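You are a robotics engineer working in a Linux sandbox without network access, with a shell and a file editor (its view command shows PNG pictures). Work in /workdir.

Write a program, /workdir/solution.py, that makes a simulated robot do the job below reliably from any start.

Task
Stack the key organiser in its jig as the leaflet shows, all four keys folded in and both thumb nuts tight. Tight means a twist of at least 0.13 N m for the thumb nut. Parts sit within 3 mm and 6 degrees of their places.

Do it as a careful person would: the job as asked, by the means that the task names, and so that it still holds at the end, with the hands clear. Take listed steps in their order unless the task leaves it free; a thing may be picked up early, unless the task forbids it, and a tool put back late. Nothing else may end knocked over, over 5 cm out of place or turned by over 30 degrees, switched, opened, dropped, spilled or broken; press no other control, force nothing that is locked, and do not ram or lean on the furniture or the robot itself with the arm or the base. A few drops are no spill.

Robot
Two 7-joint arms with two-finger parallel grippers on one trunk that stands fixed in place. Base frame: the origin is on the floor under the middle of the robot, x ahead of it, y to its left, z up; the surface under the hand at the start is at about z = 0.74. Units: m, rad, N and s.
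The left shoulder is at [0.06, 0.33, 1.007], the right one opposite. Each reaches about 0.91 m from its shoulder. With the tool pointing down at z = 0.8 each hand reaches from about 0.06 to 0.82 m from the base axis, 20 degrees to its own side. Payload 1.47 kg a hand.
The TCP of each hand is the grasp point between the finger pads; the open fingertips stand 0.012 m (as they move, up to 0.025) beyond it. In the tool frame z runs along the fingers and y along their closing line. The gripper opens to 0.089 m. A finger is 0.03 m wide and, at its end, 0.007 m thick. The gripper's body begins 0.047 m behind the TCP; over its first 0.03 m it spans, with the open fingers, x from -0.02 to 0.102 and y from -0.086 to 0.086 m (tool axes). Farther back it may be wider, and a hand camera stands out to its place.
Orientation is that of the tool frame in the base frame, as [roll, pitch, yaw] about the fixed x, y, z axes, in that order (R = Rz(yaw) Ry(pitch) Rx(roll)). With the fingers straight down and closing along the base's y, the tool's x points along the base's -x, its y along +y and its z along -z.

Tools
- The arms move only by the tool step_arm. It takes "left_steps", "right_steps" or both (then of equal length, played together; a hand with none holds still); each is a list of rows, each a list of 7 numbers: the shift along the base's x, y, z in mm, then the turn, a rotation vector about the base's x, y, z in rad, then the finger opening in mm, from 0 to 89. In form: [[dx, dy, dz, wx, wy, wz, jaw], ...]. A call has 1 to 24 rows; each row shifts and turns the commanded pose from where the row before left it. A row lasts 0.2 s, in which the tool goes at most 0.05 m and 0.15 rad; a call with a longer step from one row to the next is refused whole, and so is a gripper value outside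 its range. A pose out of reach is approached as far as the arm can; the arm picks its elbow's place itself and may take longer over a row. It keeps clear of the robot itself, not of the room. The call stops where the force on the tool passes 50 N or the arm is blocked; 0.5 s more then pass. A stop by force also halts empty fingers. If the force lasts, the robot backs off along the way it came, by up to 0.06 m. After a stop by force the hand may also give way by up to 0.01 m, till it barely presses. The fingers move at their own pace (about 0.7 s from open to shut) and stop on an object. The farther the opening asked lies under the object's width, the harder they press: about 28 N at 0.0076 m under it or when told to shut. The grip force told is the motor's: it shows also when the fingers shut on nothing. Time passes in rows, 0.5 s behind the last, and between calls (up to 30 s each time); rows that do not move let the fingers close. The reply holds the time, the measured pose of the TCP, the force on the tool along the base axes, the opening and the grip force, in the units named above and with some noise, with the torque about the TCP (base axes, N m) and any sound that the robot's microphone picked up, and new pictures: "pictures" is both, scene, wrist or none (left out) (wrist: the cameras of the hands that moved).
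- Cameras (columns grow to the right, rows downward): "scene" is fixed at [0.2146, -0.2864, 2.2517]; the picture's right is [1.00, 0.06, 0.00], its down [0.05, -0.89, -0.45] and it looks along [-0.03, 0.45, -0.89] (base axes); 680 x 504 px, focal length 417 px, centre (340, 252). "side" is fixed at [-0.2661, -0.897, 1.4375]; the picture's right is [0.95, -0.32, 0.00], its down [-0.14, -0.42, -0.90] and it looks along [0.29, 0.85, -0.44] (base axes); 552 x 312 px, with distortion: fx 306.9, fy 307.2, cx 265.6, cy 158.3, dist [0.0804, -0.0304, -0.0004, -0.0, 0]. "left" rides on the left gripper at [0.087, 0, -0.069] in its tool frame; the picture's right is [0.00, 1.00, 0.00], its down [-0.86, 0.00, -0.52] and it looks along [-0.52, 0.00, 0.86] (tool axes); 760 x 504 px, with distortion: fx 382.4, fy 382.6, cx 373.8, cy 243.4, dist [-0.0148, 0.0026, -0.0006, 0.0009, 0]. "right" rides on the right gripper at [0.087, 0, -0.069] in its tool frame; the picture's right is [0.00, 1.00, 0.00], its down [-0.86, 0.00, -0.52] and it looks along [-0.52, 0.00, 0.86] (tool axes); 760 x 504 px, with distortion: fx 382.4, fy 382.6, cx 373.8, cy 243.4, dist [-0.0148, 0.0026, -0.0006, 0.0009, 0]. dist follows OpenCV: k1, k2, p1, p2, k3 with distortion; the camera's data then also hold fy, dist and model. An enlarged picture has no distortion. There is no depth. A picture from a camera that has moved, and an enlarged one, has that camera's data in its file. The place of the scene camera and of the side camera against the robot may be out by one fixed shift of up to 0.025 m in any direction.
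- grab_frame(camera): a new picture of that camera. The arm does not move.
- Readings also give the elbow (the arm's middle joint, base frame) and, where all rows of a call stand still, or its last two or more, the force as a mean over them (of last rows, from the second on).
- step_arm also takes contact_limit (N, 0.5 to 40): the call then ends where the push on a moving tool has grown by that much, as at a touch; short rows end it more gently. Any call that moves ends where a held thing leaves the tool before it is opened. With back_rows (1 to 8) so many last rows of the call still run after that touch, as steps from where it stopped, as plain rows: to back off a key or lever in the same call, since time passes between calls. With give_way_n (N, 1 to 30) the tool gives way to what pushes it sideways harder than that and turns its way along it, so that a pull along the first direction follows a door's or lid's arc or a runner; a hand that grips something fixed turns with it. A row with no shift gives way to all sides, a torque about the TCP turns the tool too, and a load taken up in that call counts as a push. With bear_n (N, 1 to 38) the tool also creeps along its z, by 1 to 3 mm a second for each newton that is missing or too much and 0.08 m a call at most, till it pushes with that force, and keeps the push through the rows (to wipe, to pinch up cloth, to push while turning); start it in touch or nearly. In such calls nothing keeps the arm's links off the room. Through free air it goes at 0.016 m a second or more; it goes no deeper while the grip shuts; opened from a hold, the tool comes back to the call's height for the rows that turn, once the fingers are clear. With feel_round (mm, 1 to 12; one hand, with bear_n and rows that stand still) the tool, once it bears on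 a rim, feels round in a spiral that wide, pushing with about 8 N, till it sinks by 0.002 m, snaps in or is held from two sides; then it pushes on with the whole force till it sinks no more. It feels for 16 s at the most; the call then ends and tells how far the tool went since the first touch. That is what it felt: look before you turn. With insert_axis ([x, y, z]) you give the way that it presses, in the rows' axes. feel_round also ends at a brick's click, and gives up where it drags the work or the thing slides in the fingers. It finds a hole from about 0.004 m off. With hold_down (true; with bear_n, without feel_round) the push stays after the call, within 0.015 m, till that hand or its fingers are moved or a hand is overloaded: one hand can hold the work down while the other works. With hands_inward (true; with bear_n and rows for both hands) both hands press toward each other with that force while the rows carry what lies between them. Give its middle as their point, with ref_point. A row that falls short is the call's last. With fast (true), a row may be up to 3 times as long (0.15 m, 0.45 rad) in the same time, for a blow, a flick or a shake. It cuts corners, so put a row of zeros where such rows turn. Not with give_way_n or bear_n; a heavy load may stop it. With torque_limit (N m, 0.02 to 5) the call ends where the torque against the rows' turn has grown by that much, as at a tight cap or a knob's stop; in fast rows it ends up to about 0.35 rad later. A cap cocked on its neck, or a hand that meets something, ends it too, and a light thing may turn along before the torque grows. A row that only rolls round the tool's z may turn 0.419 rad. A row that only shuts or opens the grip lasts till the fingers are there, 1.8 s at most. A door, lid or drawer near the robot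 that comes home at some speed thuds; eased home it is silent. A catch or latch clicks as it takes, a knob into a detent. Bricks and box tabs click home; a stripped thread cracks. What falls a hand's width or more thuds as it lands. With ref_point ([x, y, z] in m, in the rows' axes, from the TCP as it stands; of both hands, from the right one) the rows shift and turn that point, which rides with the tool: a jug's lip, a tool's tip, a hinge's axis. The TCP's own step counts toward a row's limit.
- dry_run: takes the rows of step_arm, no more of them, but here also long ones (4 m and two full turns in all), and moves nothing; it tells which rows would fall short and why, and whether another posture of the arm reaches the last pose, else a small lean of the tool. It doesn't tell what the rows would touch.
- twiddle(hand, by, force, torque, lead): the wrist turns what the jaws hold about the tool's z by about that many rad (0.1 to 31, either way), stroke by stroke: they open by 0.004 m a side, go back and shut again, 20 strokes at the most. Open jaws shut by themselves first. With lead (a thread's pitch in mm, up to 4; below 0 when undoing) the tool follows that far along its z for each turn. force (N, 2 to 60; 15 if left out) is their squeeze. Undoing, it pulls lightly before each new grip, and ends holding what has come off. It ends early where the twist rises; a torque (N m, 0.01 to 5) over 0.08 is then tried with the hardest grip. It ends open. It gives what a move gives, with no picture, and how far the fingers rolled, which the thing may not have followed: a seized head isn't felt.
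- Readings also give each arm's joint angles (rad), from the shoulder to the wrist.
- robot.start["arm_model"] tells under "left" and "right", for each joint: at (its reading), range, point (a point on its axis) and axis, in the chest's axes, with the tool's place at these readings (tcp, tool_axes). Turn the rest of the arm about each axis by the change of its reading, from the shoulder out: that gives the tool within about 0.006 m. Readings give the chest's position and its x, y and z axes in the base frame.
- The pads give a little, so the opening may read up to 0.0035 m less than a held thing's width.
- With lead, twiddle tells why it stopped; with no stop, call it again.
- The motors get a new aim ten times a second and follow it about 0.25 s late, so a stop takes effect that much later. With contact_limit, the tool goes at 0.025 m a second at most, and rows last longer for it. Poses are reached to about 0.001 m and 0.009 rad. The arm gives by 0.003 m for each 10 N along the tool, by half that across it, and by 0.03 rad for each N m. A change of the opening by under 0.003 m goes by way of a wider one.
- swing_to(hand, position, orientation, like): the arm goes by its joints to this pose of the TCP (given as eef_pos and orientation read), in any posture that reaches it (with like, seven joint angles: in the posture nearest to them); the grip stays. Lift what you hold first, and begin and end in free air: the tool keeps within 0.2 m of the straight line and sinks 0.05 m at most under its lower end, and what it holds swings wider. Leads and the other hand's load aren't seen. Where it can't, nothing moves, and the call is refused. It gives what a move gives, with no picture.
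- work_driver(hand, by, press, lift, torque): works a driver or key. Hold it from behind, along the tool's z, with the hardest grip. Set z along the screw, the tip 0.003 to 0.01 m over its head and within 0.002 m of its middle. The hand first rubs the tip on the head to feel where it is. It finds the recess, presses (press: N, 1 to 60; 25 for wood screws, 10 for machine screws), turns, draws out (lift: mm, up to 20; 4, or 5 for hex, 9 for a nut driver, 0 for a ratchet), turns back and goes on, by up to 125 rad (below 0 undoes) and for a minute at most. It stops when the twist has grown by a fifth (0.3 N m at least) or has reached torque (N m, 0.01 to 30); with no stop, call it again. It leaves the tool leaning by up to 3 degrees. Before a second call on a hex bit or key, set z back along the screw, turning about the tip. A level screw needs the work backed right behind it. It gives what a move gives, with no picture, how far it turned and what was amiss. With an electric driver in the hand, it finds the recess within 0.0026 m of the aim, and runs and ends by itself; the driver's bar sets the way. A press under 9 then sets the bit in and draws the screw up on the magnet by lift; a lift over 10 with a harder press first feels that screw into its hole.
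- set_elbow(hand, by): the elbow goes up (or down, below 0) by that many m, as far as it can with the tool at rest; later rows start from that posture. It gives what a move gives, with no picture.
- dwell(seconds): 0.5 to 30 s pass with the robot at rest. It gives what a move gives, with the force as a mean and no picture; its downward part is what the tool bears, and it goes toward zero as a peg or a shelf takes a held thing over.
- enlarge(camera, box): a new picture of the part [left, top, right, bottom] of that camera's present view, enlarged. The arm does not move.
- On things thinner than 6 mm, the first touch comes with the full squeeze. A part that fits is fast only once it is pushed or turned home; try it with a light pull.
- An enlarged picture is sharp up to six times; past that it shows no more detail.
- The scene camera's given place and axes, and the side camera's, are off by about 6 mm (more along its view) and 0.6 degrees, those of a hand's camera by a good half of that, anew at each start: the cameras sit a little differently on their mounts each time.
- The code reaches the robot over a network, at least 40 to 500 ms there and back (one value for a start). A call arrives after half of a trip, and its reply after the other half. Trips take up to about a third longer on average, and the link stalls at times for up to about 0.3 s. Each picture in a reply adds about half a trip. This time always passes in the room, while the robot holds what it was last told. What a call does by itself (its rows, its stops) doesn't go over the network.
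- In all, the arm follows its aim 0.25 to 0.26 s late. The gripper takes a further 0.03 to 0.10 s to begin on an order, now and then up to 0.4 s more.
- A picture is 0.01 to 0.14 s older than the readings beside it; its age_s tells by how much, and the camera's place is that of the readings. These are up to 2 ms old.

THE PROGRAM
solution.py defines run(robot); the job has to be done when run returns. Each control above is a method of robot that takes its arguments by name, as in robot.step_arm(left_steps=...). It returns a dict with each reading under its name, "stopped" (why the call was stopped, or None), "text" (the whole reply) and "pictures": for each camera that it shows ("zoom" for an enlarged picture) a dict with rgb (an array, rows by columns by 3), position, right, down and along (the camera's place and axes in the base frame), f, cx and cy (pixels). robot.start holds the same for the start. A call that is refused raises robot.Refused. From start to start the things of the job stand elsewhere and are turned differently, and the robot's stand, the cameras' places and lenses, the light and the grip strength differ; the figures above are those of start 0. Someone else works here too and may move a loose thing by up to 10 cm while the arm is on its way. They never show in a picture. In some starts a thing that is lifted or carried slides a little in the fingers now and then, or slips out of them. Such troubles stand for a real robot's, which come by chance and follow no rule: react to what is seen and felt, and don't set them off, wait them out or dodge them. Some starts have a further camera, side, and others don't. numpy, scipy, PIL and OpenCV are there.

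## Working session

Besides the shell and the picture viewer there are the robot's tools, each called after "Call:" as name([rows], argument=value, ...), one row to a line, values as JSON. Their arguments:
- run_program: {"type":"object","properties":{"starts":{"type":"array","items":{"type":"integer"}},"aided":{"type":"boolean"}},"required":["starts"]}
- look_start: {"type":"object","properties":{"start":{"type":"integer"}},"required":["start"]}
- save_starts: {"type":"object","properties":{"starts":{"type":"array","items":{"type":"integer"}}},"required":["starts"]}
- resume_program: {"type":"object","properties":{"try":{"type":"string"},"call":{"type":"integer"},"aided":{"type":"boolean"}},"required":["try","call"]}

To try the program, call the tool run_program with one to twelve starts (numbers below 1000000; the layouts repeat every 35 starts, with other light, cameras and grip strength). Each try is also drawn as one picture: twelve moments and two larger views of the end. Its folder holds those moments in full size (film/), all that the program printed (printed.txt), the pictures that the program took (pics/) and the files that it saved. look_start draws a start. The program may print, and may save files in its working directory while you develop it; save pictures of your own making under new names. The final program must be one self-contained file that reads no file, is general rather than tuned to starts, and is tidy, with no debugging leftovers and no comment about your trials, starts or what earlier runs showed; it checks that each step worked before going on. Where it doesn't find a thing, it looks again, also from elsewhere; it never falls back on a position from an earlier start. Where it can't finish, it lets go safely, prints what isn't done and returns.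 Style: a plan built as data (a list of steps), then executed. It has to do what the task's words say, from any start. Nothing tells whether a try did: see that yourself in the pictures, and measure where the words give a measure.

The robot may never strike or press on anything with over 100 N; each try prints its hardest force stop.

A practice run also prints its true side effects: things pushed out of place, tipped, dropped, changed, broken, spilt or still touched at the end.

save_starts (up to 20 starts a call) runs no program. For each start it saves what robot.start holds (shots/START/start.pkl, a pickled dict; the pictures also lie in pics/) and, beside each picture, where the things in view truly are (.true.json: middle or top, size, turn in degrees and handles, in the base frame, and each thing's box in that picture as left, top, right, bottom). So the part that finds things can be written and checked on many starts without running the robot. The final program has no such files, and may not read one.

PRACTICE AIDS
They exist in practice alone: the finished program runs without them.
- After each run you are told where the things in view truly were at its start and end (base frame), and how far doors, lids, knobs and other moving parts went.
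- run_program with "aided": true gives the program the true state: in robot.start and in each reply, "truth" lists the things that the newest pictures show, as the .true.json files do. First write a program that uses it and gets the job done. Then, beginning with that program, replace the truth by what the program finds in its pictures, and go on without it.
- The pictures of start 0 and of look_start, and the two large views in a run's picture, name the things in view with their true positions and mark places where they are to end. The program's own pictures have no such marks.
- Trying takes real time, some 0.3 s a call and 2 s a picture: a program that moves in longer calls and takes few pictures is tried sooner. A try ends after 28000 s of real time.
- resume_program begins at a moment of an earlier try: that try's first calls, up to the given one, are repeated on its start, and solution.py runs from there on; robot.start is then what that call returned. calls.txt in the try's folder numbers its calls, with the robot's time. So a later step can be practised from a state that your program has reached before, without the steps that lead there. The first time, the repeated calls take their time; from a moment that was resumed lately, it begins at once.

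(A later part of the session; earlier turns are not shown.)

```bash
cd /workdir; cat src/c_hand.py src/d_find.py
```

```text
# ---------------------------------------------------------------- hands

TIP = 24.7                                  # fingertips beyond the TCP
TO_TCP = shift(z=-TIP)
DOWN = np.diag([-1.0, 1.0, -1.0, 1.0])
ARM_LENGTH, WRIST_OFFSET, WRIST_TO_TIP = 648.5, 76.0, 271.5
STILL = 2                                   # rows that let an arm come to rest


def hand_pose(place, yaw, lean=(0.0, 0.0)):
    """Fingertips at a place, pointing down, with the wrist tipped towards lean."""
    return shift(*place) @ turn(-lean[1], lean[0]) @ turn(z=yaw) @ DOWN


def yaw_and_lean(pose):
    up = -pose[:3, 2]
    lean = up[:2] / np.sinc(np.arccos(np.clip(up[2], -1, 1)) / np.pi)
    return heading(turn(lean[1], -lean[0]) @ pose @ DOWN), lean


class Hand:
    """One arm. Its pose is that of the point between the fingertips."""

    def __init__(self, robot, side):
        self.robot, self.side = robot, side
        self.sign = 1 if side == "left" else -1
        self.shoulder = np.array([60.0, 330.0 * self.sign, 1007.0])
        self.read(robot.start)
        self.aim, self.jaw, self.lens = self.pose, 89.0, Lens()

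    def read(self, reply):
        self.reply = reply
        tcp = shift(*1000 * np.array(reply[self.side + "_eef_pos"]))
        tcp[:3, :3] = Rotation.from_euler("xyz", reply[self.side + "_orientation"]).as_matrix()
        self.pose = tcp @ shift(z=TIP)
        self.gap = 1000 * reply[self.side + "_finger_gap"]
        self.roll = reply[self.side + "_joint angles"][6] + np.pi

    def spare_reach(self, pose):
        """How much farther the arm could stretch at this pose."""
        axis = pose[..., :3, 2]
        arm = place_of(pose) - WRIST_TO_TIP * axis - self.shoulder
        along = np.sum(arm * axis, axis=-1)
        across = np.sqrt(np.maximum(np.sum(arm * arm, axis=-1) - along ** 2, 0))
        return ARM_LENGTH - np.hypot(across - WRIST_OFFSET, along)

    def bearing(self, pose):
        offset = place_of(pose) - self.shoulder
        return np.arctan2(offset[..., 1], offset[..., 0])

    def roll_at(self, pose):
        """The last joint's angle at this pose; its stops lie near zero and a full turn."""
        yaw = np.arctan2(-pose[..., 0, 1] - pose[..., 1, 0], pose[..., 1, 1] - pose[..., 0, 0])
        return self.sign * (yaw - self.bearing(pose)) % (2 * np.pi)

    def within_reach(self, poses, spare):
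        """The poses tipped towards the shoulder as far as the reach needs, and by what angle."""
        bearing = self.bearing(poses)
        axis = np.stack([np.sin(bearing), -np.cos(bearing), 0 * bearing], axis=-1)
        tipped, angle = poses.copy(), np.zeros(np.shape(bearing))
        for _ in range(4):
            angle = np.clip(angle + (spare - self.spare_reach(tipped)) / WRIST_TO_TIP, 0, 40 * DEG)
            tipped[..., :3, :3] = Rotation.from_rotvec(axis * angle[..., None]).as_matrix() @ poses[..., :3, :3]
        return tipped, angle

    def line(self, start, end, stride, roll=None):
        """Poses from start to end, with the wrist turning the way that its stops allow."""
        first = self.roll_at(start)
        if roll is not None:
            first = roll + wrap(first - roll)
        spin = self.sign * (self.roll_at(end) - first) + wrap(self.bearing(end) - self.bearing(start))
        (yaw, lean), (_, end_lean) = yaw_and_lean(start), yaw_and_lean(end)
        if distance(start, end) < 60 and np.linalg.norm(turn_between(start, end)) < 0.2 and abs(spin) < np.pi:
            spin = wrap(spin)
        angle = abs(spin) + np.linalg.norm(end_lean - lean)
        count = int(max(distance(start, end) / stride, angle / 0.14)) + 1
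        return [hand_pose(place_of(start) * (1 - t) + place_of(end) * t, yaw + spin * t,
                          lean * (1 - t) + end_lean * t) for t in np.arange(1, count + 1) / count]

    def follow(self, path, **options):
        """Runs through the poses. Returns why the arm stopped, if it did."""
        for first in range(0, len(path), 24):
            tcps = [pose @ TO_TCP for pose in [self.aim] + path[first:first + 24]]
            rows = [[*map(float, place_of(b) - place_of(a)), *map(float, turn_between(a, b)), float(self.jaw)]
                    for a, b in zip(tcps, tcps[1:])]
            self.read(self.robot.step_arm(**{self.side + "_steps": rows}, **options))
            if self.reply["stopped"]:
                self.aim = self.pose
                return self.reply["stopped"]
            self.aim = path[first:first + 24][-1]
        return None

    def move(self, *targets, stride=40.0, **options):
        """Goes through free air by way of the targets and comes to rest at the last."""
        path, start, roll = [], self.aim, self.roll
        for target in targets:
            path += self.line(start, target, stride, roll) + [target]
            start, roll = target, None
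        return self.follow(path + [start] * (STILL - 1), **options) or self.settle()

    def settle(self):
        """Waits till a lagging arm is at rest, and learns from where it is what it takes its aim to be."""
        before = self.aim
        for _ in range(6):
            if distance(before, self.pose) < 1.5 and np.linalg.norm(turn_between(before, self.pose)) < 0.015:
                break
            before = self.pose
            self.follow([self.aim] * 2 * STILL)
        error = place_of(self.pose) - place_of(self.aim)
        astray = np.linalg.norm(error) > 3 or np.linalg.norm(turn_between(self.aim, self.pose)) > 0.03
        self.aim = self.pose if astray else shift(*error / 2) @ self.aim

    def home_in(self, target):
        """Corrects the aim till the hand stands right over or at the target."""
        for _ in range(6):
            error, twist = (target - self.pose)[:2, 3], turn_between(self.pose, target)[2]
            if np.hypot(np.linalg.norm(error), POST_SPAN * twist) < 0.55:
                break
            place = place_of(self.aim)
            self.follow([shift(*0.7 * error) @ shift(*place) @ turn(z=0.7 * twist) @ shift(*-place) @ self.aim] * STILL)

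    def lower(self, height, limit=3.0):
        """Goes gently straight down to a height. Returns whether it touched something on the way."""
        start = self.aim
        touched = self.follow(self.line(start, raised(start, height - start[2, 3]), 2.0), contact_limit=limit)
        if touched:
            self.aim = raised(start, self.pose[2, 3] - start[2, 3])
        return bool(touched)

    def feel(self, radius, force):
        """Feels for the hole with what the hand holds. Returns how far it sank."""
        before = self.pose[2, 3]
        self.follow([self.aim] * 2, bear_n=force, feel_round=radius, insert_axis=[0, 0, -1])
        self.aim = self.pose
        return before - self.pose[2, 3]

    def set_jaw(self, opening):
        self.jaw = opening
        self.follow([self.aim])

    def release(self, opening):
        """Takes the push off what it holds, and lets go."""
        push = self.reply[self.side + "_wrist_force"][2]
        if push > 2:
            self.follow([raised(self.aim, min(0.3 * push, 2.5))])
        self.set_jaw(opening)

    def look(self):
        self.follow([self.aim], pictures="wrist")
        return View(self.reply["pictures"][self.side], self.pose, self.gap, self.lens)


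# ---------------------------------------------------------------- finding things

def ramp(value, zero, one):
    return np.clip((value - zero) / (one - zero), 0, 1)


def woodiness(hsv, tolerance):
    hue, saturation, bright = np.moveaxis(hsv, -1, 0)
    return ramp(abs(hue - 34), tolerance + 3, tolerance) * ramp(saturation, 0.15, 0.25) * ramp(bright, 0.15, 0.25)


def likeness(kind, hsv):
    """How well colours suit a kind of part (0 to 1)."""
    hue, saturation, bright = np.moveaxis(hsv, -1, 0)
    (middle, half), (low, high) = kind.hue, kind.saturation
    off = abs((hue - middle + 180) % 360 - 180)
    return (ramp(off, half + 1.5, half - 1.5) * ramp(saturation, low - 0.08, low) * ramp(saturation, high + 0.2, high)
            * ramp(bright, 0.08, 0.16))


def level_grid(frame, xs, ys, z):
    """Points of a level grid in a frame; rows run along its x."""
    x, y = np.meshgrid(xs, ys, indexing="ij")
    return carry(frame, np.dstack([x, y, np.full(x.shape, z - frame[2, 3])]))


def box_filter(image, length, width, angle):
    """The mean of an image over a turned box round each pixel."""
    size = int(np.hypot(length, width) / 2) + 1
    x, y = np.mgrid[-size:size + 1, -size:size + 1]
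    along, across = x * np.cos(angle) + y * np.sin(angle), y * np.cos(angle) - x * np.sin(angle)
    kernel = ramp(abs(along), length / 2 + 0.5, length / 2 - 0.5) * ramp(abs(across), width / 2 + 0.5, width / 2 - 0.5)
    return cv2.filter2D(image.astype(np.float32), -1, kernel / kernel.sum(), borderType=cv2.BORDER_CONSTANT)


def spot_jig(view):
    """The jig's pose, if the picture shows its wooden frame round the dark bottom bar."""
    cell = 3.0
    grid = level_grid(np.eye(4), np.arange(100, 1000, cell), np.arange(-900, 900, cell), JIG_TOP)
    hsv, seen = view.colours(grid)
    wood = woodiness(hsv, 12) * seen
    dark = (1 - wood) * ramp(hsv[..., 1] * hsv[..., 2], 0.35, 0.2) * seen
    peaks = []
    for angle in np.arange(0, 180, 5) * DEG:
        inner, outer = (box_filter(wood, length / cell, width / cell, angle) for length, width in ((122, 32), (164, 48)))
        frame = (outer * 164 * 48 - inner * 122 * 32) / (164 * 48 - 122 * 32)
        score = np.minimum(frame, box_filter(dark, 106 / cell, 17 / cell, angle))
        at = np.unravel_index(score.argmax(), score.shape)
        peaks.append((score[at], angle, at))
    score, angle, at = max(peaks)
    if score < 0.65:
        return None
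    rough = shift(*grid[at][:2], TABLE) @ turn(z=angle)
    pose = best_of([view], JIG_EDGES[::3], spread_round(rough, 5, 1.0, np.arange(-4, 5) * DEG))
    pose = adjust([view], JIG_EDGES, lambda by: nudged(pose, by), [3, 3, 5, 0.01, 0.01, 0.03])
    corners = carry(pose, [[x, y, JIG_TOP - TABLE] for x in (-80, 0, 80) for y in (-25, 25)])
    if agreement([view], JIG_EDGES, pose) < 0.4 or not view.colours(corners)[1].all():
        return None
    angle = heading(pose)
    if np.cos(angle - np.arctan2(pose[1, 3], pose[0, 3]) - 90 * DEG) < 0:
        angle += np.pi
    return shift(pose[0, 3], pose[1, 3], TABLE) @ turn(z=angle)


def spot_leaflet(views, jig):
    """The pose of the leaflet that leans behind the jig: first the line of its foot, then its ends."""
    foot = LEAFLET_EDGES[:, 0, 2] < 0.1
    lines = np.array([jig @ shift(y=-y) @ turn(z=yaw * DEG) for y in np.arange(60, 220, 1.5) for yaw in np.arange(-12, 12, 0.5)])
    line = best_of(views, LEAFLET_EDGES[foot], lines)
    poses = np.array([line @ shift(x, y) for x in np.arange(-150, 150, 1.0) for y in (0, 3, 6)])
    return best_of(views, LEAFLET_EDGES[~foot], poses)


def calibrate(views, jig, jig_spread):
    """Fits a hand camera's mount, and the jig's pose, to pictures of the jig. Returns the latter."""
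    lens = views[0].lens
    starts = []
    for view in views:
        rough = best_of([view], JIG_EDGES[::3], spread_round(jig, 12, 1.0, np.array([-1.0, 0.0, 1.0]) * DEG))
        starts.append(adjust([view], JIG_EDGES, lambda by: nudged(rough, by), [3, 3, 4, 0.01, 0.01, 0.03], reaches=(5, 3)))

    def pose_for(by):
        lens.mount = nudged(MOUNT, by)
        return jig @ shift(by[6], by[7]) @ turn(z=by[8])

    spread = [4, 4, 4, 0.008, 0.008, 0.008, jig_spread, jig_spread, jig_spread / 200]
    return adjust(views, JIG_EDGES, pose_for, spread, starts)


def table_grey(view, jig):
    """The colour of the bare table round the jig in a picture."""
    pixels = view.project(level_grid(jig, np.arange(-150, 150, 4.0), np.arange(-60, 150, 4.0), TABLE))
    rgb = sample(view.rgb, pixels)[sample(view.clear, pixels) > 0.5]
    rgb = rgb[(rgb.min(axis=1) > 40) & (rgb.max(axis=1) < 1.4 * rgb.min(axis=1))]
    return np.median(rgb, axis=0)


def evidence(view, kind, pose):
    """How well one picture shows a part at a pose (0 to 1)."""
    hsv, seen = view.colours(carry(pose, kind.face))
    if seen.mean() < 0.4:
        return 0.0
    return float(agreement([view], kind.edges, pose) * ramp(likeness(kind, hsv)[seen].mean(), 0.2, 0.7))


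def colour_spots(view, kind, frame, xs, ys):
    """Poses at which a picture shows a patch of a part's colour, on a level grid in a frame."""
    cell, grid = xs[1] - xs[0], level_grid(frame, xs, ys, RIB)
    hsv, seen = view.colours(grid)
    like = likeness(kind, hsv) * seen
    if kind is SPACER:
        white = hsv[..., 2] * (1 - hsv[..., 1])
        around = ndimage.percentile_filter(white[::2, ::2], 45, size=int(20 / cell))
        like = like * ramp(white / (cv2.resize(around, white.shape[::-1]) + 0.05), 1.1, 1.3)
    long = kind is TOP_BAR
    angles = np.arange(0, 180, 6) * DEG if long else [0.0]
    size = np.array([100, 16] if long else [0.75 * kind.width] * 2) / cell
    scores = np.array([box_filter(like, *size, angle) for angle in angles])
    score, found = scores.max(axis=0), []
    for _ in range(8):
        at = np.unravel_index(score.argmax(), score.shape)
        if score[at] < 0.4:
            break
        angle = heading(frame) + angles[scores[:, at[0], at[1]].argmax()]
        found.append(shift(*grid[at][:2], RIB - kind.height) @ turn(z=angle))
        score[np.linalg.norm(grid - grid[at], axis=-1) < (60 if long else 16)] = 0
    return found


def fit_lying(views, kind, pose, tilt=0.0):
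    """Refines the pose of a part that lies about there; a part near a known height lies level on it."""
    spin = 0.2 if kind.symmetry else 0
    free = adjust(views, kind.edges, lambda by: nudged(pose, by), [3, 3, 5, tilt, tilt, spin])
    level = min((TABLE, BOARD, RIB), key=lambda z: abs(z - free[2, 3]))
    if abs(level - free[2, 3]) > 3 or slant(free) > 7 * DEG:
        return free
    ray = place_of(free) - place_of(views[-1].camera)
    flat = shift(*place_of(free) + ray * (level - free[2, 3]) / ray[2]) @ turn(z=heading(free))
    return adjust(views, kind.edges, lambda by: nudged(flat, by), [3, 3, 0, 0, 0, spin])


def along_sight(view, kind, poses, heights):
    """The poses slid along a camera's lines of sight to other heights."""
    ray = place_of(poses) + [0, 0, kind.height] - place_of(view.camera)
    slid = np.repeat(poses[None], len(heights), axis=0)
    slid[..., :3, 3] += ray * ((np.asarray(heights)[:, None] - poses[:, 2, 3]) / ray[:, 2])[..., None]
    return slid.reshape(-1, 4, 4)


def right_way_round(views, kind, pose):
    """A key's square head fits four ways: the blade tells which."""
    if kind.symmetry != 1:
        return pose
    ways = np.array([pose @ turn(z=(quarter + off) * DEG) for quarter in range(0, 360, 90) for off in range(-8, 9, 2)])
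    return ways[np.argmax(agreement(views, blade(), ways) + agreement(views, kind.edges, ways))]


def sight(views, kind, frame, xs, ys):
    """Possible poses of parts of a kind, each with how surely two pictures show it."""
    found = []
    yaws = {TOP_BAR: np.arange(-4, 5, 2), LYING_NUT: np.arange(0, 180, 12)}.get(
        kind, np.arange(0, 90, 10) if kind.symmetry else np.zeros(1)) * DEG
    for view in views:
        for guess in colour_spots(view, kind, frame, xs, ys):
            tops = view.project(np.array([place_of(pose) for _, pose in [(0, guess)] + found]) + [0, 0, kind.height])
            if any(sure > 0.5 and np.linalg.norm(top - tops[0]) < 8 for (sure, _), top in zip(found, tops[1:])):
                continue
            rough = best_of([view], kind.edges[::2], spread_round(guess, 4 if kind.symmetry else 6, 1.0, yaws))
            poses = along_sight(view, kind, spread_round(rough, 1.5, 0.75), np.arange(TABLE, 785, 4))
            pose = fit_lying(views, kind, right_way_round(views, kind, best_of(views, kind.edges, poses)))
            shown = sorted((evidence(other, kind, pose) for other in views), reverse=True)
            found.append((np.mean(shown[:2]), pose))
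    return found


def find_near(view, kind, pose):
    """The pose of a part that should lie about there, from one close picture; None if it doesn't."""
    yaws = (np.arange(-12, 13, 3) if kind.symmetry else np.zeros(1)) * DEG
    rough = best_of([view], kind.edges[::2], spread_round(pose, 5, 1.0, yaws))
    poses = along_sight(view, kind, spread_round(rough, 0.5, 0.5), pose[2, 3] + np.arange(-8, 9, 4))
    pose = fit_lying([view], kind, right_way_round([view], kind, best_of([view], kind.edges, poses)), tilt=0.1)
    hsv, _ = view.colours(carry(pose, kind.face))
    mistaken = kind in KEYS and max(likeness(key, hsv).mean() for key in KEYS) > likeness(kind, hsv).mean() + 0.4
    return pose if agreement([view], kind.edges, pose) > 0.38 and not mistaken else None


def find_held(view, kind, pose):
    """The pose of a held part, which may have slid along the pads and tipped between them; None if it isn't seen."""
    moves = np.array(list(itertools.product(range(-10, 11), range(-4, 5), range(-30, 31, 6))), float)
    poses = np.array([pose @ shift(x, 0, z) @ turn(y=pitch * DEG) for x, z, pitch in moves])
    merit = agreement([view], kind.edges, poses) * (1 - 0.1 * np.tanh(np.linalg.norm(moves / [3, 3, 9], axis=1)))
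    tops = place_of(inverse(view.pose) @ poses @ shift(z=kind.height))
    rough, spin = poses[np.argmax(merit * (tops[:, 2] < 0.5))], 0.03 * bool(kind.symmetry)
    fits = [adjust([view], kind.edges, lambda by: nudged(pose, by), [0.7, 0.5, 0.3, 0, 0, spin]),
            adjust([view], kind.edges, lambda by: nudged(rough, by), [1.5, 0.5, 1.5, 0, 0.04, spin])]
    stayed, slid = agreement([view], kind.edges, np.array(fits))
    return fits[int(slid > stayed + 0.03)] if max(stayed, slid) > 0.25 else None


def find_on_post(view, kind, seat):
    """The pose of a part on its post: at the seat unless it is plainly higher or cocked; None if it isn't there."""
    yaws = {0: [0], 1: range(-12, 13, 2), 2: [-1, 0, 1]}[kind.symmetry]
    play, lowest = (0.5, 2.0) if kind is NUT else (1.2, 4.0)
    tilts = [turn(y=pitch * DEG) for pitch in (0, -7, 7, -14, 14)] + [turn(x=roll * DEG) for roll in (-10, 10)]
    lifts = np.arange(lowest, POST_TOP + 1.5 - seat[2, 3])
    seated = spread_round(seat, play, play / 3, np.multiply(yaws, DEG))
    higher = np.vstack([spread_round(seat @ tilt, 0.8 * play, 0.8 * play, lifts=lifts) for tilt in tilts])
    poses = np.vstack([seated, higher])
    merit = agreement([view], kind.edges, poses) - 0.05 * (np.arange(len(poses)) >= len(seated))
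    hsv, _ = view.colours(carry(poses[merit.argmax()], kind.face))
    return poses[merit.argmax()] if merit.max() > 0.33 and likeness(kind, hsv).mean() > 0.15 else None
```

```bash
cd /workdir; cat src/e_bench.py src/f_grip.py
```

```text
# ---------------------------------------------------------------- the bench

XS, YS = np.arange(-480.0, 420.0), np.arange(-300.0, 300.0)     # the mapped area, in the jig's frame
GEAR_HEIGHT = 170.0                                             # what is allowed for other people's things


@dataclass(eq=False)
class Part:
    kind: Kind
    pose: np.ndarray
    laid_down: bool = False                 # whether it has been put on the table to be taken afresh

    def outline(self):
        return carry(self.pose, self.kind.edges[:, 0])


def hand_shape(width, gap):
    """Points under the fingers, as they shut from gap to width, and under the gripper and its camera."""
    def patch(xs, ys, z, step):
        x, y = (np.linspace(low, high, int((high - low) / step) + 2) for low, high in (xs, ys))
        return np.array([(a, side * b, z) for a in x for b in y for side in (1, -1)])

    half = gap / 2
    fingers = [patch((-15, 15), (width / 2, half + 7), 0, 3), patch((-15, 15), (half + 8, half + 14), -12, 5),
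               patch((-8, 8), (half + 15, half + 30), -50, 6)]
    body = [patch((-8, 8), (0, 54 + gap / 3), -64, 12), patch((-28, 28), (0, 52), -66, 14),
            patch((40, 108), (0, 14), -88, 14), patch((-58, -30), (0, 25), -102, 14), patch((-40, 40), (0, 54), -140, 20)]
    return np.vstack(fingers), np.vstack(body)


class Relief:
    """How high things stand on the table, millimetre by millimetre."""

    def __init__(self, jig, ground, solids):
        self.to_grid = shift(-XS[0], -YS[0], TABLE) @ inverse(jig)
        self.heights = ground.copy()
        for solid in solids:
            points = carry(self.to_grid, solid)
            mask = np.zeros(ground.shape, np.uint8)
            cv2.fillConvexPoly(mask, cv2.convexHull(points[:, 1::-1].round().astype(np.int32)), 1)
            self.heights = np.maximum(self.heights, mask * points[:, 2].max())
        self.close = ndimage.maximum_filter(self.heights, 3)
        self.wide = ndimage.maximum_filter(self.heights, 21) + 6

    def depths(self, heights, poses, points):
        """How deep in the relief each point lies at each pose."""
        x, y, z = np.moveaxis(carry(self.to_grid @ poses, points), -1, 0)
        rows, columns = (np.clip(at.round().astype(int), 0, size - 1) for at, size in zip((x, y), heights.shape))
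        return heights[rows, columns] - z

    def lift(self, poses, fingers):
        """How far each pose has to rise till the fingers are clear."""
        return self.depths(self.close, poses, fingers).max(axis=-1)

    def crowding(self, poses, body):
        """A cost for coming near to things with the gripper's body."""
        near, inside = ((self.depths(heights, poses, body) > 0).sum(axis=-1) for heights in (self.wide, self.close))
        return 2 * np.sqrt(near) + 5 * np.sqrt(inside)


class Bench:
    """What is known to stand on the table. The jig's x runs to the left along the posts, its y to the robot."""

    def __init__(self, jig):
        self.jig = jig
        self.loose, self.stacked = [], []
        self.phantoms = []                  # parts that a close look did not find
        self.ground = np.full((len(XS), len(YS)), TABLE)
        self.bare = np.ones(self.ground.shape, bool)

    def map_ground(self, views):
        """Finds the bare table, the wooden boards, the leaflet and dark gear that stands about."""
        grid = level_grid(self.jig, XS[1::2], YS[1::2], BOARD)
        hsv, seen = map(np.array, zip(*[view.colours(grid) for view in views]))
        looks = seen.sum(axis=0)
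        bare = (seen & (hsv[..., 1] < 0.17) & (hsv[..., 2] > 0.5)).sum(axis=0) > 0.5 * looks
        wood = (seen * woodiness(hsv, 12)).sum(axis=0) > 0.4 * looks
        wood[np.ix_(abs(XS[1::2]) < 92, abs(YS[1::2]) < 36)] = False
        wood = ndimage.binary_opening(ndimage.binary_fill_holes(ndimage.binary_closing(wood, iterations=2)), np.ones((15, 15)))
        gear = (~seen | (hsv[..., 2] < 0.72) & (hsv[..., 1] * hsv[..., 2] < 0.2)).all(axis=0) & (looks > 0)
        front = np.flatnonzero(bare[abs(XS[1::2]) < 150].mean(axis=0) > 0.5).max(initial=0)
        gear[:, front:] = gear[abs(XS[1::2]) < 110] = False
        gear = ndimage.binary_opening(ndimage.binary_fill_holes(gear), np.ones((15, 15)))
        heights = np.select([gear, wood], [TABLE + GEAR_HEIGHT, BOARD], TABLE)
        self.ground, self.bare = (np.kron(coarse, np.ones((2, 2))) for coarse in (heights, bare))
        x, y, _ = np.moveaxis(level_grid(inverse(spot_leaflet(views, self.jig)) @ self.jig, XS, YS, TABLE), -1, 0)
        slope = np.minimum((5 - y) * np.tan(LEAFLET_SLOPE), LEAFLET_LENGTH * np.sin(LEAFLET_SLOPE) + 5)
        self.ground = np.maximum(self.ground, TABLE + slope * (abs(x) < LEAFLET_WIDTH / 2 + 1))

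    def find_parts(self, views, wanted):
        """Looks for the kinds of part in the list, each as often as it is listed."""
        xs, ys = np.arange(XS[0], XS[-1], 1.5), np.arange(-220, 260, 1.5)
        kinds = set(wanted) | ({LYING_NUT} if NUT in wanted else set())
        sightings = [(sure, Part(kind, pose)) for kind in kinds for sure, pose in sight(views, kind, self.jig, xs, ys)]
        self.loose = []
        for sure, part in sorted(sightings, key=lambda sighting: -sighting[0] * self.trust(sighting[1])):
            lacking = sum(kind.name == part.kind.name for kind in wanted) > len(self.named(part.kind))
            if sure > 0.3 and lacking and self.has_room(part):
                self.loose.append(part)

    def trust(self, part):
        return 0.5 ** sum(other.kind is part.kind and distance(other.pose, part.pose) < 12 for other in self.phantoms)

    def on_jig(self, part):
        x, y, _ = place_of(inverse(self.jig) @ part.pose)
        return abs(x) < 100 and abs(y) < 35 and part.pose[2, 3] > BOARD

    def named(self, kind):
        return [part for part in self.loose if part.kind.name == kind.name]

    def has_room(self, part):
        """Whether a part could be there: not inside another, and not in the air unless over the jig."""
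        if part.pose[2, 3] > RIB + 8 and not self.on_jig(part):
            return False
        middle = place_of(part.pose) + [0, 0, part.kind.height / 2]
        for other in self.loose + self.stacked:
            x, y, z = carry(inverse(other.pose), [middle])[0]
            beside = np.hypot(x - np.clip(x, other.kind.extent[0] + 9, other.kind.extent[1] - 9), y) > 13
            if not beside and (other in self.loose or z < other.kind.height):
                return False
        return True

    def relief(self, *without):
        solids = [carry(self.jig, JIG_EDGES[:, 0])]
        solids += [carry(self.jig, spots(3, POST_TOP - TABLE, [x])) for x in (POST_SPAN, -POST_SPAN)]
        solids += [part.outline() for part in self.loose + self.stacked if part not in without]
        return Relief(self.jig, self.ground, solids)

    def free_spot(self, part):
        """A pose on the bare table before the jig with room for a part and the fingers beside it."""
        free = self.bare * (self.relief(part).close <= TABLE)
        low, high = part.kind.extent
        room = ndimage.uniform_filter(free, (int(high - low + 45), 70))
        merit = room - 1e-4 * np.hypot(XS[:, None], 3 * (YS - 85)) - ((abs(XS[:, None]) > 200) | (abs(YS - 100) > 50))
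        row, column = np.unravel_index(merit.argmax(), merit.shape)
        return self.jig @ shift(XS[row], YS[column]), (low + high) / 2


# ---------------------------------------------------------------- choosing a grip

SPARE = 12.0                                # reach that an arm keeps in hand
ROLL_MARGIN = 25 * DEG
OPENING = 9.0                               # how much wider than a part the fingers open
DETOUR = 9.0                                # the cost of setting a part down to take it afresh
PITCHES = np.array([0, 2, 4, 6, 9, 12, 15, 18, 21, 24, 27, -2, -4, -6, -9, -12, -15, -18, -21, -24, -27]) * DEG
SLIDES = np.array([0.0, 4.0, -4.0, 8.0, -8.0])


@dataclass
class Grip:
    """A way to take a part."""
    cost: float
    hand: Hand
    part: Part
    pose: np.ndarray                        # of the hand as it shuts
    direct: bool                            # whether it can go on to its seat in this grip
    held: np.ndarray = None                 # the pose of the part in the hand


def holds(kind):
    """Poses of the hand in a part's frame, by yaw, pitch and slide along the pads."""
    yaws = np.arange(0, 360, 180 if kind.symmetry else 10) * DEG
    spins = np.array([turn(z=yaw) @ DOWN for yaw in yaws])
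    pitches = np.array([turn(y=pitch) for pitch in PITCHES])
    slides = np.array([shift(x=slide) for slide in SLIDES])
    return spins[:, None, None] @ pitches[:, None] @ slides


def as_held(kind, pose):
    """A part's pose in the hand once the pads have centred it and squared it to themselves."""
    pitched = shift(pose[0, 3], 0, pose[2, 3]) @ turn(y=np.arctan2(pose[0, 2], pose[2, 2]))
    return pitched @ turn(z=np.pi * (kind.symmetry and pitched[:3, 0] @ pose[:3, 0] < 0))


def judge(hand, relief, kind, poses, tipping, drop=0.0):
    """Makes poses of the hand at a part fit the arm's reach and the room. Returns costs, poses and lifts."""
    shape = poses.shape[:-2]
    poses, tipped = hand.within_reach(poses.reshape(-1, 4, 4), SPARE)
    fit = (tipped <= tipping) & (abs(hand.roll_at(poses) - np.pi) < np.pi - ROLL_MARGIN)
    cost, lift = np.full(len(poses), np.inf), np.zeros(len(poses))
    fingers, body = hand_shape(kind.width, kind.width + OPENING)
    lift[fit] = np.maximum(relief.lift(poses[fit], fingers) - drop, -kind.depth)
    poses[:, 2, 3] += lift
    bite = kind.height - lift[fit] - kind.width / 2 * abs(poses[fit, 2, 1])
    cost[fit] = ((tipped[fit] / (2 * DEG)) ** 2 + 10 * ramp(bite, min(kind.height, 6), 0) ** 2 + 100 * ramp(bite, 1.0, -1.0)
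                 + relief.crowding(poses[fit], body) + ramp(hand.spare_reach(poses[fit]), 30, SPARE) / 2)
    return cost.reshape(shape), poses.reshape(*shape, 4, 4), lift.reshape(shape)


def level(pose):
    return shift(*place_of(pose)) @ turn(z=heading(pose))


def plan_grip(bench, hand, part, seat, misses, near=None):
    """The best way for a hand to take a part that is to go to a seat: unlike those that missed, and near a pose."""
    kind, relief = part.kind, bench.relief(part)
    ways = holds(kind)
    pitches = PITCHES[:, None]
    cost, poses, lift = judge(hand, relief, kind, level(part.pose) @ ways, 10 * DEG)
    cost += (pitches / np.where(pitches > 0, 12 * DEG, 9 * DEG)) ** 2 + (SLIDES / (10 if kind.symmetry else 4)) ** 2
    cost += 0.2 * abs(hand.roll_at(poses) - np.pi)
    for miss in misses:
        cost += 3 * (distance(poses, miss) < 15) * ramp(abs(poses[..., :3, 0] @ miss[:3, 0]), 0.8, 1)
    if near is not None:
        cost += 3 * np.linalg.norm(poses[..., :3, :3] - near[:3, :3], axis=(-2, -1))
    onward, seated, seat_lift = judge(hand, relief, kind, seat @ ways, 5 * DEG, kind.drop)
    if kind is NUT:
        onward += (slant(seated) / (1.2 * DEG)) ** 2 + np.where(SLIDES != 0, np.inf, 0)
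    if kind.symmetry != 1:
        best = onward.argmin(axis=0)[None]
        onward, seat_lift = (np.take_along_axis(values, best, axis=0) for values in (onward, seat_lift))
    onward = onward + np.where(abs(poses[..., 2, 1]) > np.sin(4 * DEG), np.inf, 0)
    if kind is LYING_NUT:
        onward, cost = onward + np.inf, cost + np.where(abs(pitches) < 20 * DEG, np.inf, 0)
    detour = 5 * DETOUR if part.laid_down else DETOUR
    total = cost + np.minimum(onward, detour)
    at = np.unravel_index(total.argmin(), total.shape)
    direct = onward[at] < detour
    extra = max(np.broadcast_to(seat_lift, lift.shape)[at] - lift[at], 0) if direct else 0
    return Grip(total[at], hand, part, raised(poses[at], extra), direct)


def plan_arrival(bench, hand, part, held, targets):
    """The best of the poses that a held part may take. Returns its cost, the hand's pose and its lift there."""
    relief = bench.relief(part)
    poses, tipped = hand.within_reach(targets @ inverse(held), SPARE)
    poses[:, :3, 3] += place_of(targets) - place_of(poses @ held)
    fingers, body = hand_shape(part.kind.width, part.kind.width + OPENING)
    lift, roll = relief.lift(poses, fingers), hand.roll_at(poses)
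    cost = ((tipped / (2 * DEG)) ** 2 + np.maximum(lift - part.kind.drop, 0) ** 2
            + relief.crowding(poses, body) + ramp(hand.spare_reach(poses), 30, SPARE) / 2
            + 0.2 * abs(roll - hand.roll_at(hand.aim)) + 100 * (abs(roll - np.pi) > np.pi - 0.6 * ROLL_MARGIN))
    return cost.min(), poses[cost.argmin()], lift[cost.argmin()]


def alike(kind, pose):
    """All poses in which a part sits as it does in this one."""
    return np.array([pose @ turn(z=yaw * DEG) for yaw in range(0, 360, {0: 10, 1: 360, 2: 180}[kind.symmetry])])
```

```bash
cd /workdir; cat src/g_job.py
```

```text
# ---------------------------------------------------------------- doing the job

CRUISE, HOVER = 805.0, POST_TOP + 7         # heights of the fingertips under way, and of a part over its post
OVERHEAD = 360.0                            # height of a camera over the table for a survey
THREAD, BLADE_WIDTH = 0.8, 8.0


class Mishap(Exception):
    """Something went otherwise than planned."""


class Job:
    """The actions of the plan. Each returns True once it has seen that it is done."""

    def __init__(self, robot, wanted):
        self.robot, self.wanted = robot, list(wanted)
        self.hands = [Hand(robot, side) for side in ("left", "right")]
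        self.busy = list(self.hands)
        self.bench = self.grip = None
        self.surveys, self.misses = 0, []

    # ------------------------------------------------ getting about

    def go(self, hand, target):
        """Takes a hand to a pose: over the top of things unless it is close by, then gently down."""
        for other in [other for other in self.busy if other is not hand]:
            self.park(other)
        self.busy = [hand]
        self.travel(hand, target)

    def travel(self, hand, target):
        stopped = None
        if np.linalg.norm((target - hand.aim)[:2, 3]) > 12 or np.linalg.norm(turn_between(hand.aim, target)) > 0.25:
            height = self.safe_height(hand, target)
            ends = [hand.within_reach(raised(end, max(height - end[2, 3], 0)), SPARE / 2)[0] for end in (hand.aim, target)]
            stopped = hand.move(*ends)
        for _ in range(2):
            if not stopped and (distance(hand.aim, target) > 1.5 or np.linalg.norm(turn_between(hand.aim, target)) > 0.01):
                stopped = hand.move(target, stride=5, contact_limit=8)
        if stopped:
            raise Mishap(stopped)

    def safe_height(self, hand, target):
        if self.bench is None:
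            return min(hand.aim[2, 3], target[2, 3])
        relief = self.bench.relief()
        path = np.array(hand.line(hand.aim, target, 15, hand.roll))
        points = np.vstack(hand_shape(0, max(hand.jaw, hand.gap)))
        clear = path[:, 2, 3] + relief.depths(relief.wide, path, points).max(axis=1)
        return max(CRUISE, clear.max() + 8)

    def rise(self, hand, height):
        stopped = hand.move(raised(hand.aim, height), stride=8)
        if stopped:
            raise Mishap(stopped)

    def park(self, hand):
        self.travel(hand, hand_pose((400, 430 * hand.sign, 1020), np.pi))
        self.busy = [other for other in self.busy if other is not hand]

    def look_from(self, hand, pose):
        hand.jaw = 89.0
        self.go(hand, hand.within_reach(pose, 2 * SPARE)[0])
        return hand.look()

    # ------------------------------------------------ looking

    def find_jig(self):
        left, right = self.hands
        for hand, x, y in ((left, 600, 150), (left, 520, 400), (right, 600, -150), (left, 680, 0), (right, 520, -400)):
            camera = shift(x, y, TABLE + OVERHEAD + 50) @ turn(z=np.arctan2(y, x) / 2 + 90 * DEG) @ DOWN
            jig = spot_jig(self.look_from(hand, camera @ inverse(MOUNT)))
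            if jig is not None:
                self.bench = Bench(jig)
                return True
        raise Mishap("the jig is not in sight")

    def over_jig(self, way):
        return self.bench.jig @ turn(z=way) @ shift(z=CRUISE + 20 - TABLE) @ DOWN

    def survey(self):
        """Maps the table and finds the loose parts, each time from other places."""
        hands = [hand for hand in self.hands if hand.within_reach(self.over_jig(0), SPARE)[1] < 25 * DEG]
        aside, ahead = ((0, 40), (50, 90), (-50, 0))[self.surveys % 3]
        views = []
        for hand, stations in zip(hands, np.array_split([200, 60, -100, -260], len(hands))):
            cameras = [self.bench.jig @ shift(x + aside, ahead, OVERHEAD) @ DOWN for x in stations]
            own = [self.look_from(hand, camera @ inverse(MOUNT)) for camera in cameras]
            if hand.lens.grey is None:
                close = [self.look_from(hand, self.over_jig(way)) for way in (0, np.pi)]
                self.bench.jig = calibrate(close + own, self.bench.jig, 0.3 if views else 10)
                hand.lens.grey = np.mean([table_grey(view, self.bench.jig) for view in own], axis=0)
            views += own
        self.surveys += 1
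        self.bench.map_ground(views)
        self.bench.find_parts(views, self.wanted)
        return True

    def on_post(self, hand, kind, seat):
        """Looks for a part at its seat or higher up its post. Returns its pose."""
        pose = find_on_post(hand.look(), kind, seat)
        if pose is None:
            raise Mishap(f"no {kind.name} is seen on the post")
        return pose

    def see_held(self, grip):
        """Looks how the part sits in the fingers."""
        hand = grip.hand
        pose = find_held(hand.look(), grip.part.kind, hand.pose @ grip.held)
        self.check_held(grip)
        if pose is not None:
            grip.held = inverse(hand.pose) @ pose
            grip.held[1, 3] = 0

    # ------------------------------------------------ handling a part

    def check_held(self, grip):
        if grip.hand.gap < grip.part.kind.width - 5:
            raise Mishap(f"the {grip.part.kind.name} is not in the fingers")

    def seeing_hands(self):
        return [hand for hand in self.hands if hand.lens.grey is not None]

    def choose_grip(self, kind, seat):
        """The best grip on a part of a kind; one that has fallen on the jig goes first."""
        parts = self.bench.named(kind)
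        parts = [part for part in parts if self.bench.on_jig(part)] or parts
        grips = [plan_grip(self.bench, hand, part, seat, self.misses) for hand in self.seeing_hands() for part in parts]
        grip = min(grips, key=lambda grip: grip.cost + 0.3 * (grip.hand not in self.busy), default=None)
        if grip is None or grip.cost > 60:
            raise Mishap(f"no {kind.name} is seen where a hand can take it")
        return grip

    def approach(self, grip, seat):
        """Comes down over a part, looking where it lies. Returns the grip that suits what was seen."""
        hand, part = grip.hand, grip.part
        hand.jaw = part.kind.width + OPENING
        for height in (55, 20):
            self.go(hand, raised(grip.pose, height))
            pose = find_near(hand.look(), part.kind, part.pose)
            if pose is None:
                self.bench.phantoms.append(part)
                raise Mishap(f"the {part.kind.name} is not where it was seen")
            part.pose = pose
            grip = plan_grip(self.bench, hand, part, seat, self.misses, near=grip.pose)
        return grip

    def pick(self, grip):
        """Takes the part and lifts it; where that has missed before, the fingers go deeper."""
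        hand, part = grip.hand, grip.part
        deeper = 1.5 * any(distance(miss, grip.pose) < 15 for miss in self.misses)
        self.misses.append(grip.pose)
        self.go(hand, raised(grip.pose, 15))
        if hand.lower(grip.pose[2, 3] - deeper) and hand.pose[2, 3] > part.pose[2, 3] + part.kind.height:
            raise Mishap(f"the fingers met something over the {part.kind.name}")
        hand.set_jaw(0)
        grip.held = as_held(part.kind, inverse(hand.pose) @ part.pose)
        self.grip = grip
        self.check_held(grip)
        if hand.gap > part.kind.width + 2:
            raise Mishap(f"the {part.kind.name} is askew in the fingers")
        self.rise(hand, HOVER - part.pose[2, 3] if self.bench.on_jig(part) else 15)
        self.check_held(grip)
        self.misses.pop()

    def set_down(self, grip):
        """Lays the held part on the bare table. A nut that lay on its side is tipped so that it falls flat."""
        hand, part = grip.hand, grip.part
        spot, middle = self.bench.free_spot(part)
        lying = part.kind is LYING_NUT
        if lying:
            tipping = turn(y=48 * DEG * np.sign((grip.held[:3, :3].T @ [0, 0, 1])[0]))
            targets = alike(NUT, spot) @ shift(z=10.5) @ tipping @ shift(z=-8.7)
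        else:
            targets = alike(TOP_BAR if part.kind.symmetry else NUT, spot) @ shift(-middle)
        _, pose, _ = plan_arrival(self.bench, hand, part, grip.held, targets)
        self.go(hand, raised(pose, 15))
        self.check_held(grip)
        hand.lower(pose[2, 3] - 4)
        part.pose = level(shift(z=TABLE - (hand.pose @ grip.held)[2, 3]) @ hand.pose @ grip.held)
        part.laid_down = True
        self.let_go(hand)
        if lying:
            self.survey()

    def let_go(self, hand):
        hand.release(max(hand.gap, 18) + OPENING)
        self.grip = None
        self.rise(hand, 32)

    def insert(self, grip, seat):
        """Brings the held part over its post and down it. Returns whether it went down."""
        hand, part, kind = grip.hand, grip.part, grip.part.kind
        for radius in (2.0, 3.0, 4.0):
            for height in (HOVER, POST_TOP + 3):
                cost, pose, lift = plan_arrival(self.bench, hand, part, grip.held, alike(kind, seat))
                if cost > 2 * DETOUR or (kind is NUT and slant(pose) > 7 * DEG):
                    return False
                self.go(hand, raised(pose, height - seat[2, 3]))
                if height == HOVER:
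                    self.see_held(grip)
            hand.home_in(pose)
            if self.thread(grip, pose[2, 3], lift, radius):
                return True
            self.rise(hand, HOVER - (hand.pose @ grip.held)[2, 3])
        return False

    def thread(self, grip, seated, lift, radius):
        """Lowers the hand towards the height at which its part is seated, feeling past what stops it."""
        hand, kind = grip.hand, grip.part.kind
        lowest = seated + (max(lift + 1.5, 0) if kind is SPACER else -1.5)
        enough = seated + {TOP_BAR: 1.1, NUT: POST_TOP - 1.8 - NUTS, SPACER: max(lift + 3.0, 3.0)}.get(kind, 2.2)
        hand.lower(lowest)
        for _ in range(3):
            if hand.pose[2, 3] < enough or hand.feel(radius, 3.0 if kind is SPACER else 6.0) < 0.5:
                break
            self.check_held(grip)
        if kind is SPACER and hand.pose[2, 3] < lowest - 0.7:
            hand.follow([raised(hand.aim, lowest - hand.pose[2, 3])])
        return hand.pose[2, 3] < enough

    def turn_nut(self, hand, angle, torque):
        """Turns the nut between the fingers on. Returns whether the twist rose to the torque."""
        hand.read(self.robot.twiddle(hand=hand.side, by=angle, force=15, torque=torque, lead=THREAD))
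        hand.aim, hand.jaw, self.grip = hand.pose, NUT.width + OPENING, None
        return "torque asked for" in (hand.reply["stopped"] or "")

    def straddle(self, part, height, opening):
        """Sets open fingers, as upright as may be, on either side of a part on the jig. Returns the hand."""
        options = [(plan_arrival(self.bench, hand, part, shift(z=height) @ DOWN, alike(part.kind, part.pose)), hand)
                   for hand in self.seeing_hands()]
        (_, pose, _), hand = min(options, key=lambda option: option[0][0] + (option[1] not in self.busy))
        hand.jaw = opening
        self.go(hand, raised(pose, HOVER + 10 - pose[2, 3]))
        self.go(hand, pose)
        hand.home_in(pose)
        return hand

    # ------------------------------------------------ the steps

    def seat(self, post, height):
        return self.bench.jig @ shift(post, 0, height - TABLE) @ turn(z=np.pi * (post > 0))

    def stack(self, kind, post, height):
        """Puts a part on its post, unless it has fallen there; a nut is given its first turns."""
        seat = self.seat(post, height)
        grip = self.approach(self.choose_grip(kind, seat), seat)
        hand, part = grip.hand, grip.part
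        askew = min(np.linalg.norm(turn_between(part.pose, pose)) for pose in alike(kind, seat))
        pose = find_on_post(hand.look(), kind, seat) if distance(part.pose, seat) < 10 and askew < 0.2 else None
        if pose is None or not (kind is NUT or distance(pose, seat) < 2):
            self.pick(grip)
            if not (grip.direct and self.insert(grip, seat)):
                self.set_down(grip)
                return False
            if kind is NUT:
                self.turn_nut(hand, 12, SNUG)
            self.let_go(hand)
            pose = self.on_post(hand, kind, seat)
        part.pose = pose
        if kind is not NUT and distance(pose, seat) > 2:
            print(f"The {kind.name} has not gone down to its seat; taking it again.")
            return False
        self.bench.loose.remove(part)
        self.bench.stacked.append(part)
        self.wanted.remove(kind)
        return True

    def fold_in(self):
        """Pinches the blades between the posts so that they lie in line with the bars."""
        hand = self.straddle(Part(TOP_BAR, self.seat(0, LOWER_KEYS)), 1.7, 50.0)
        for _ in range(4):
            hand.set_jaw(0)
            excess = hand.gap - BLADE_WIDTH
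            hand.set_jaw(50.0)
            if abs(excess) < 2:
                break
            hand.follow([raised(hand.aim, 0.7 * np.sign(excess))] * STILL)
        self.rise(hand, 32)
        return abs(excess) < 2

    def tighten(self, post, torque):
        seat = self.seat(post, NUTS)
        nut = min(self.bench.stacked, key=lambda part: distance(part.pose, raised(seat, 5)))
        nut.pose = seat
        hand = self.straddle(nut, 2.0, NUT.width + OPENING)
        tight = any(self.turn_nut(hand, 14, torque) for _ in range(4))
        self.let_go(hand)
        return tight and distance(self.on_post(hand, NUT, seat), seat) < 2

    def withdraw(self):
        for hand in list(self.busy):
            self.park(hand)
        return True

    def recover(self):
        """Frees the hand after a mishap; what it still holds, it lays down."""
        for hand in self.busy:
            hand.follow([hand.aim] * 3)
            if self.grip is not None and abs(hand.gap - self.grip.part.kind.width + 1.5) < 3.5:
                self.set_down(self.grip)
            elif hand.pose[2, 3] < CRUISE:
                self.let_go(hand)
        self.grip = None


# ---------------------------------------------------------------- the plan

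@dataclass
class Step:
    text: str
    action: object
    arguments: tuple = ()


LEFT, RIGHT = POST_SPAN, -POST_SPAN
LOWER_KEYS, SPACERS, UPPER_KEYS, BAR, NUTS = 758.3 + np.cumsum([0, 5, 3, 5, 4])
SNUG, TIGHT = 0.06, 0.2                     # N m
ATTEMPTS = 8

PLAN = [
    Step("find the jig", Job.find_jig),
    Step("find the parts", Job.survey),
    Step("put the red key on the left post", Job.stack, (RED_KEY, LEFT, LOWER_KEYS)),
    Step("put the blue key on the right post", Job.stack, (BLUE_KEY, RIGHT, LOWER_KEYS)),
    Step("put a spacer on the left post", Job.stack, (SPACER, LEFT, SPACERS)),
    Step("put a spacer on the right post", Job.stack, (SPACER, RIGHT, SPACERS)),
    Step("fold the lower keys in", Job.fold_in),
    Step("put the yellow key on the left post", Job.stack, (YELLOW_KEY, LEFT, UPPER_KEYS)),
    Step("put the green key on the right post", Job.stack, (GREEN_KEY, RIGHT, UPPER_KEYS)),
    Step("fold all keys in", Job.fold_in),
    Step("put the top bar on both posts", Job.stack, (TOP_BAR, 0.0, BAR)),
    Step("start a nut on the left post", Job.stack, (NUT, LEFT, NUTS)),
    Step("run the left nut down", Job.tighten, (LEFT, SNUG)),
    Step("start a nut on the right post", Job.stack, (NUT, RIGHT, NUTS)),
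    Step("tighten the right nut", Job.tighten, (RIGHT, TIGHT)),
    Step("tighten the left nut", Job.tighten, (LEFT, TIGHT)),
    Step("take the hands away", Job.withdraw),
]


def carry_out(job, step):
    """Tries a step till it is done; after a mishap the hand is freed and the table looked over anew."""
    upset = False
    for _ in range(ATTEMPTS):
        try:
            if upset:
                job.recover()
                if job.surveys:
                    job.survey()
            upset = False
            if step.action(job, *step.arguments):
                return True
        except (Mishap, job.robot.Refused) as mishap:
            print(f"While trying to {step.text}: {mishap}.")
            upset = True
    return False


def run(robot):
    job = Job(robot, [step.arguments[0] for step in PLAN if step.action is Job.stack])
    for number, step in enumerate(PLAN):
        if not carry_out(job, step):
            carry_out(job, Step("let go", lambda job: job.recover() or job.withdraw()))
            print("Not done: " + "; ".join(left.text for left in PLAN[number:-1]) + ".")
            return
    print("The key organiser is stacked and both nuts are tight.")
```

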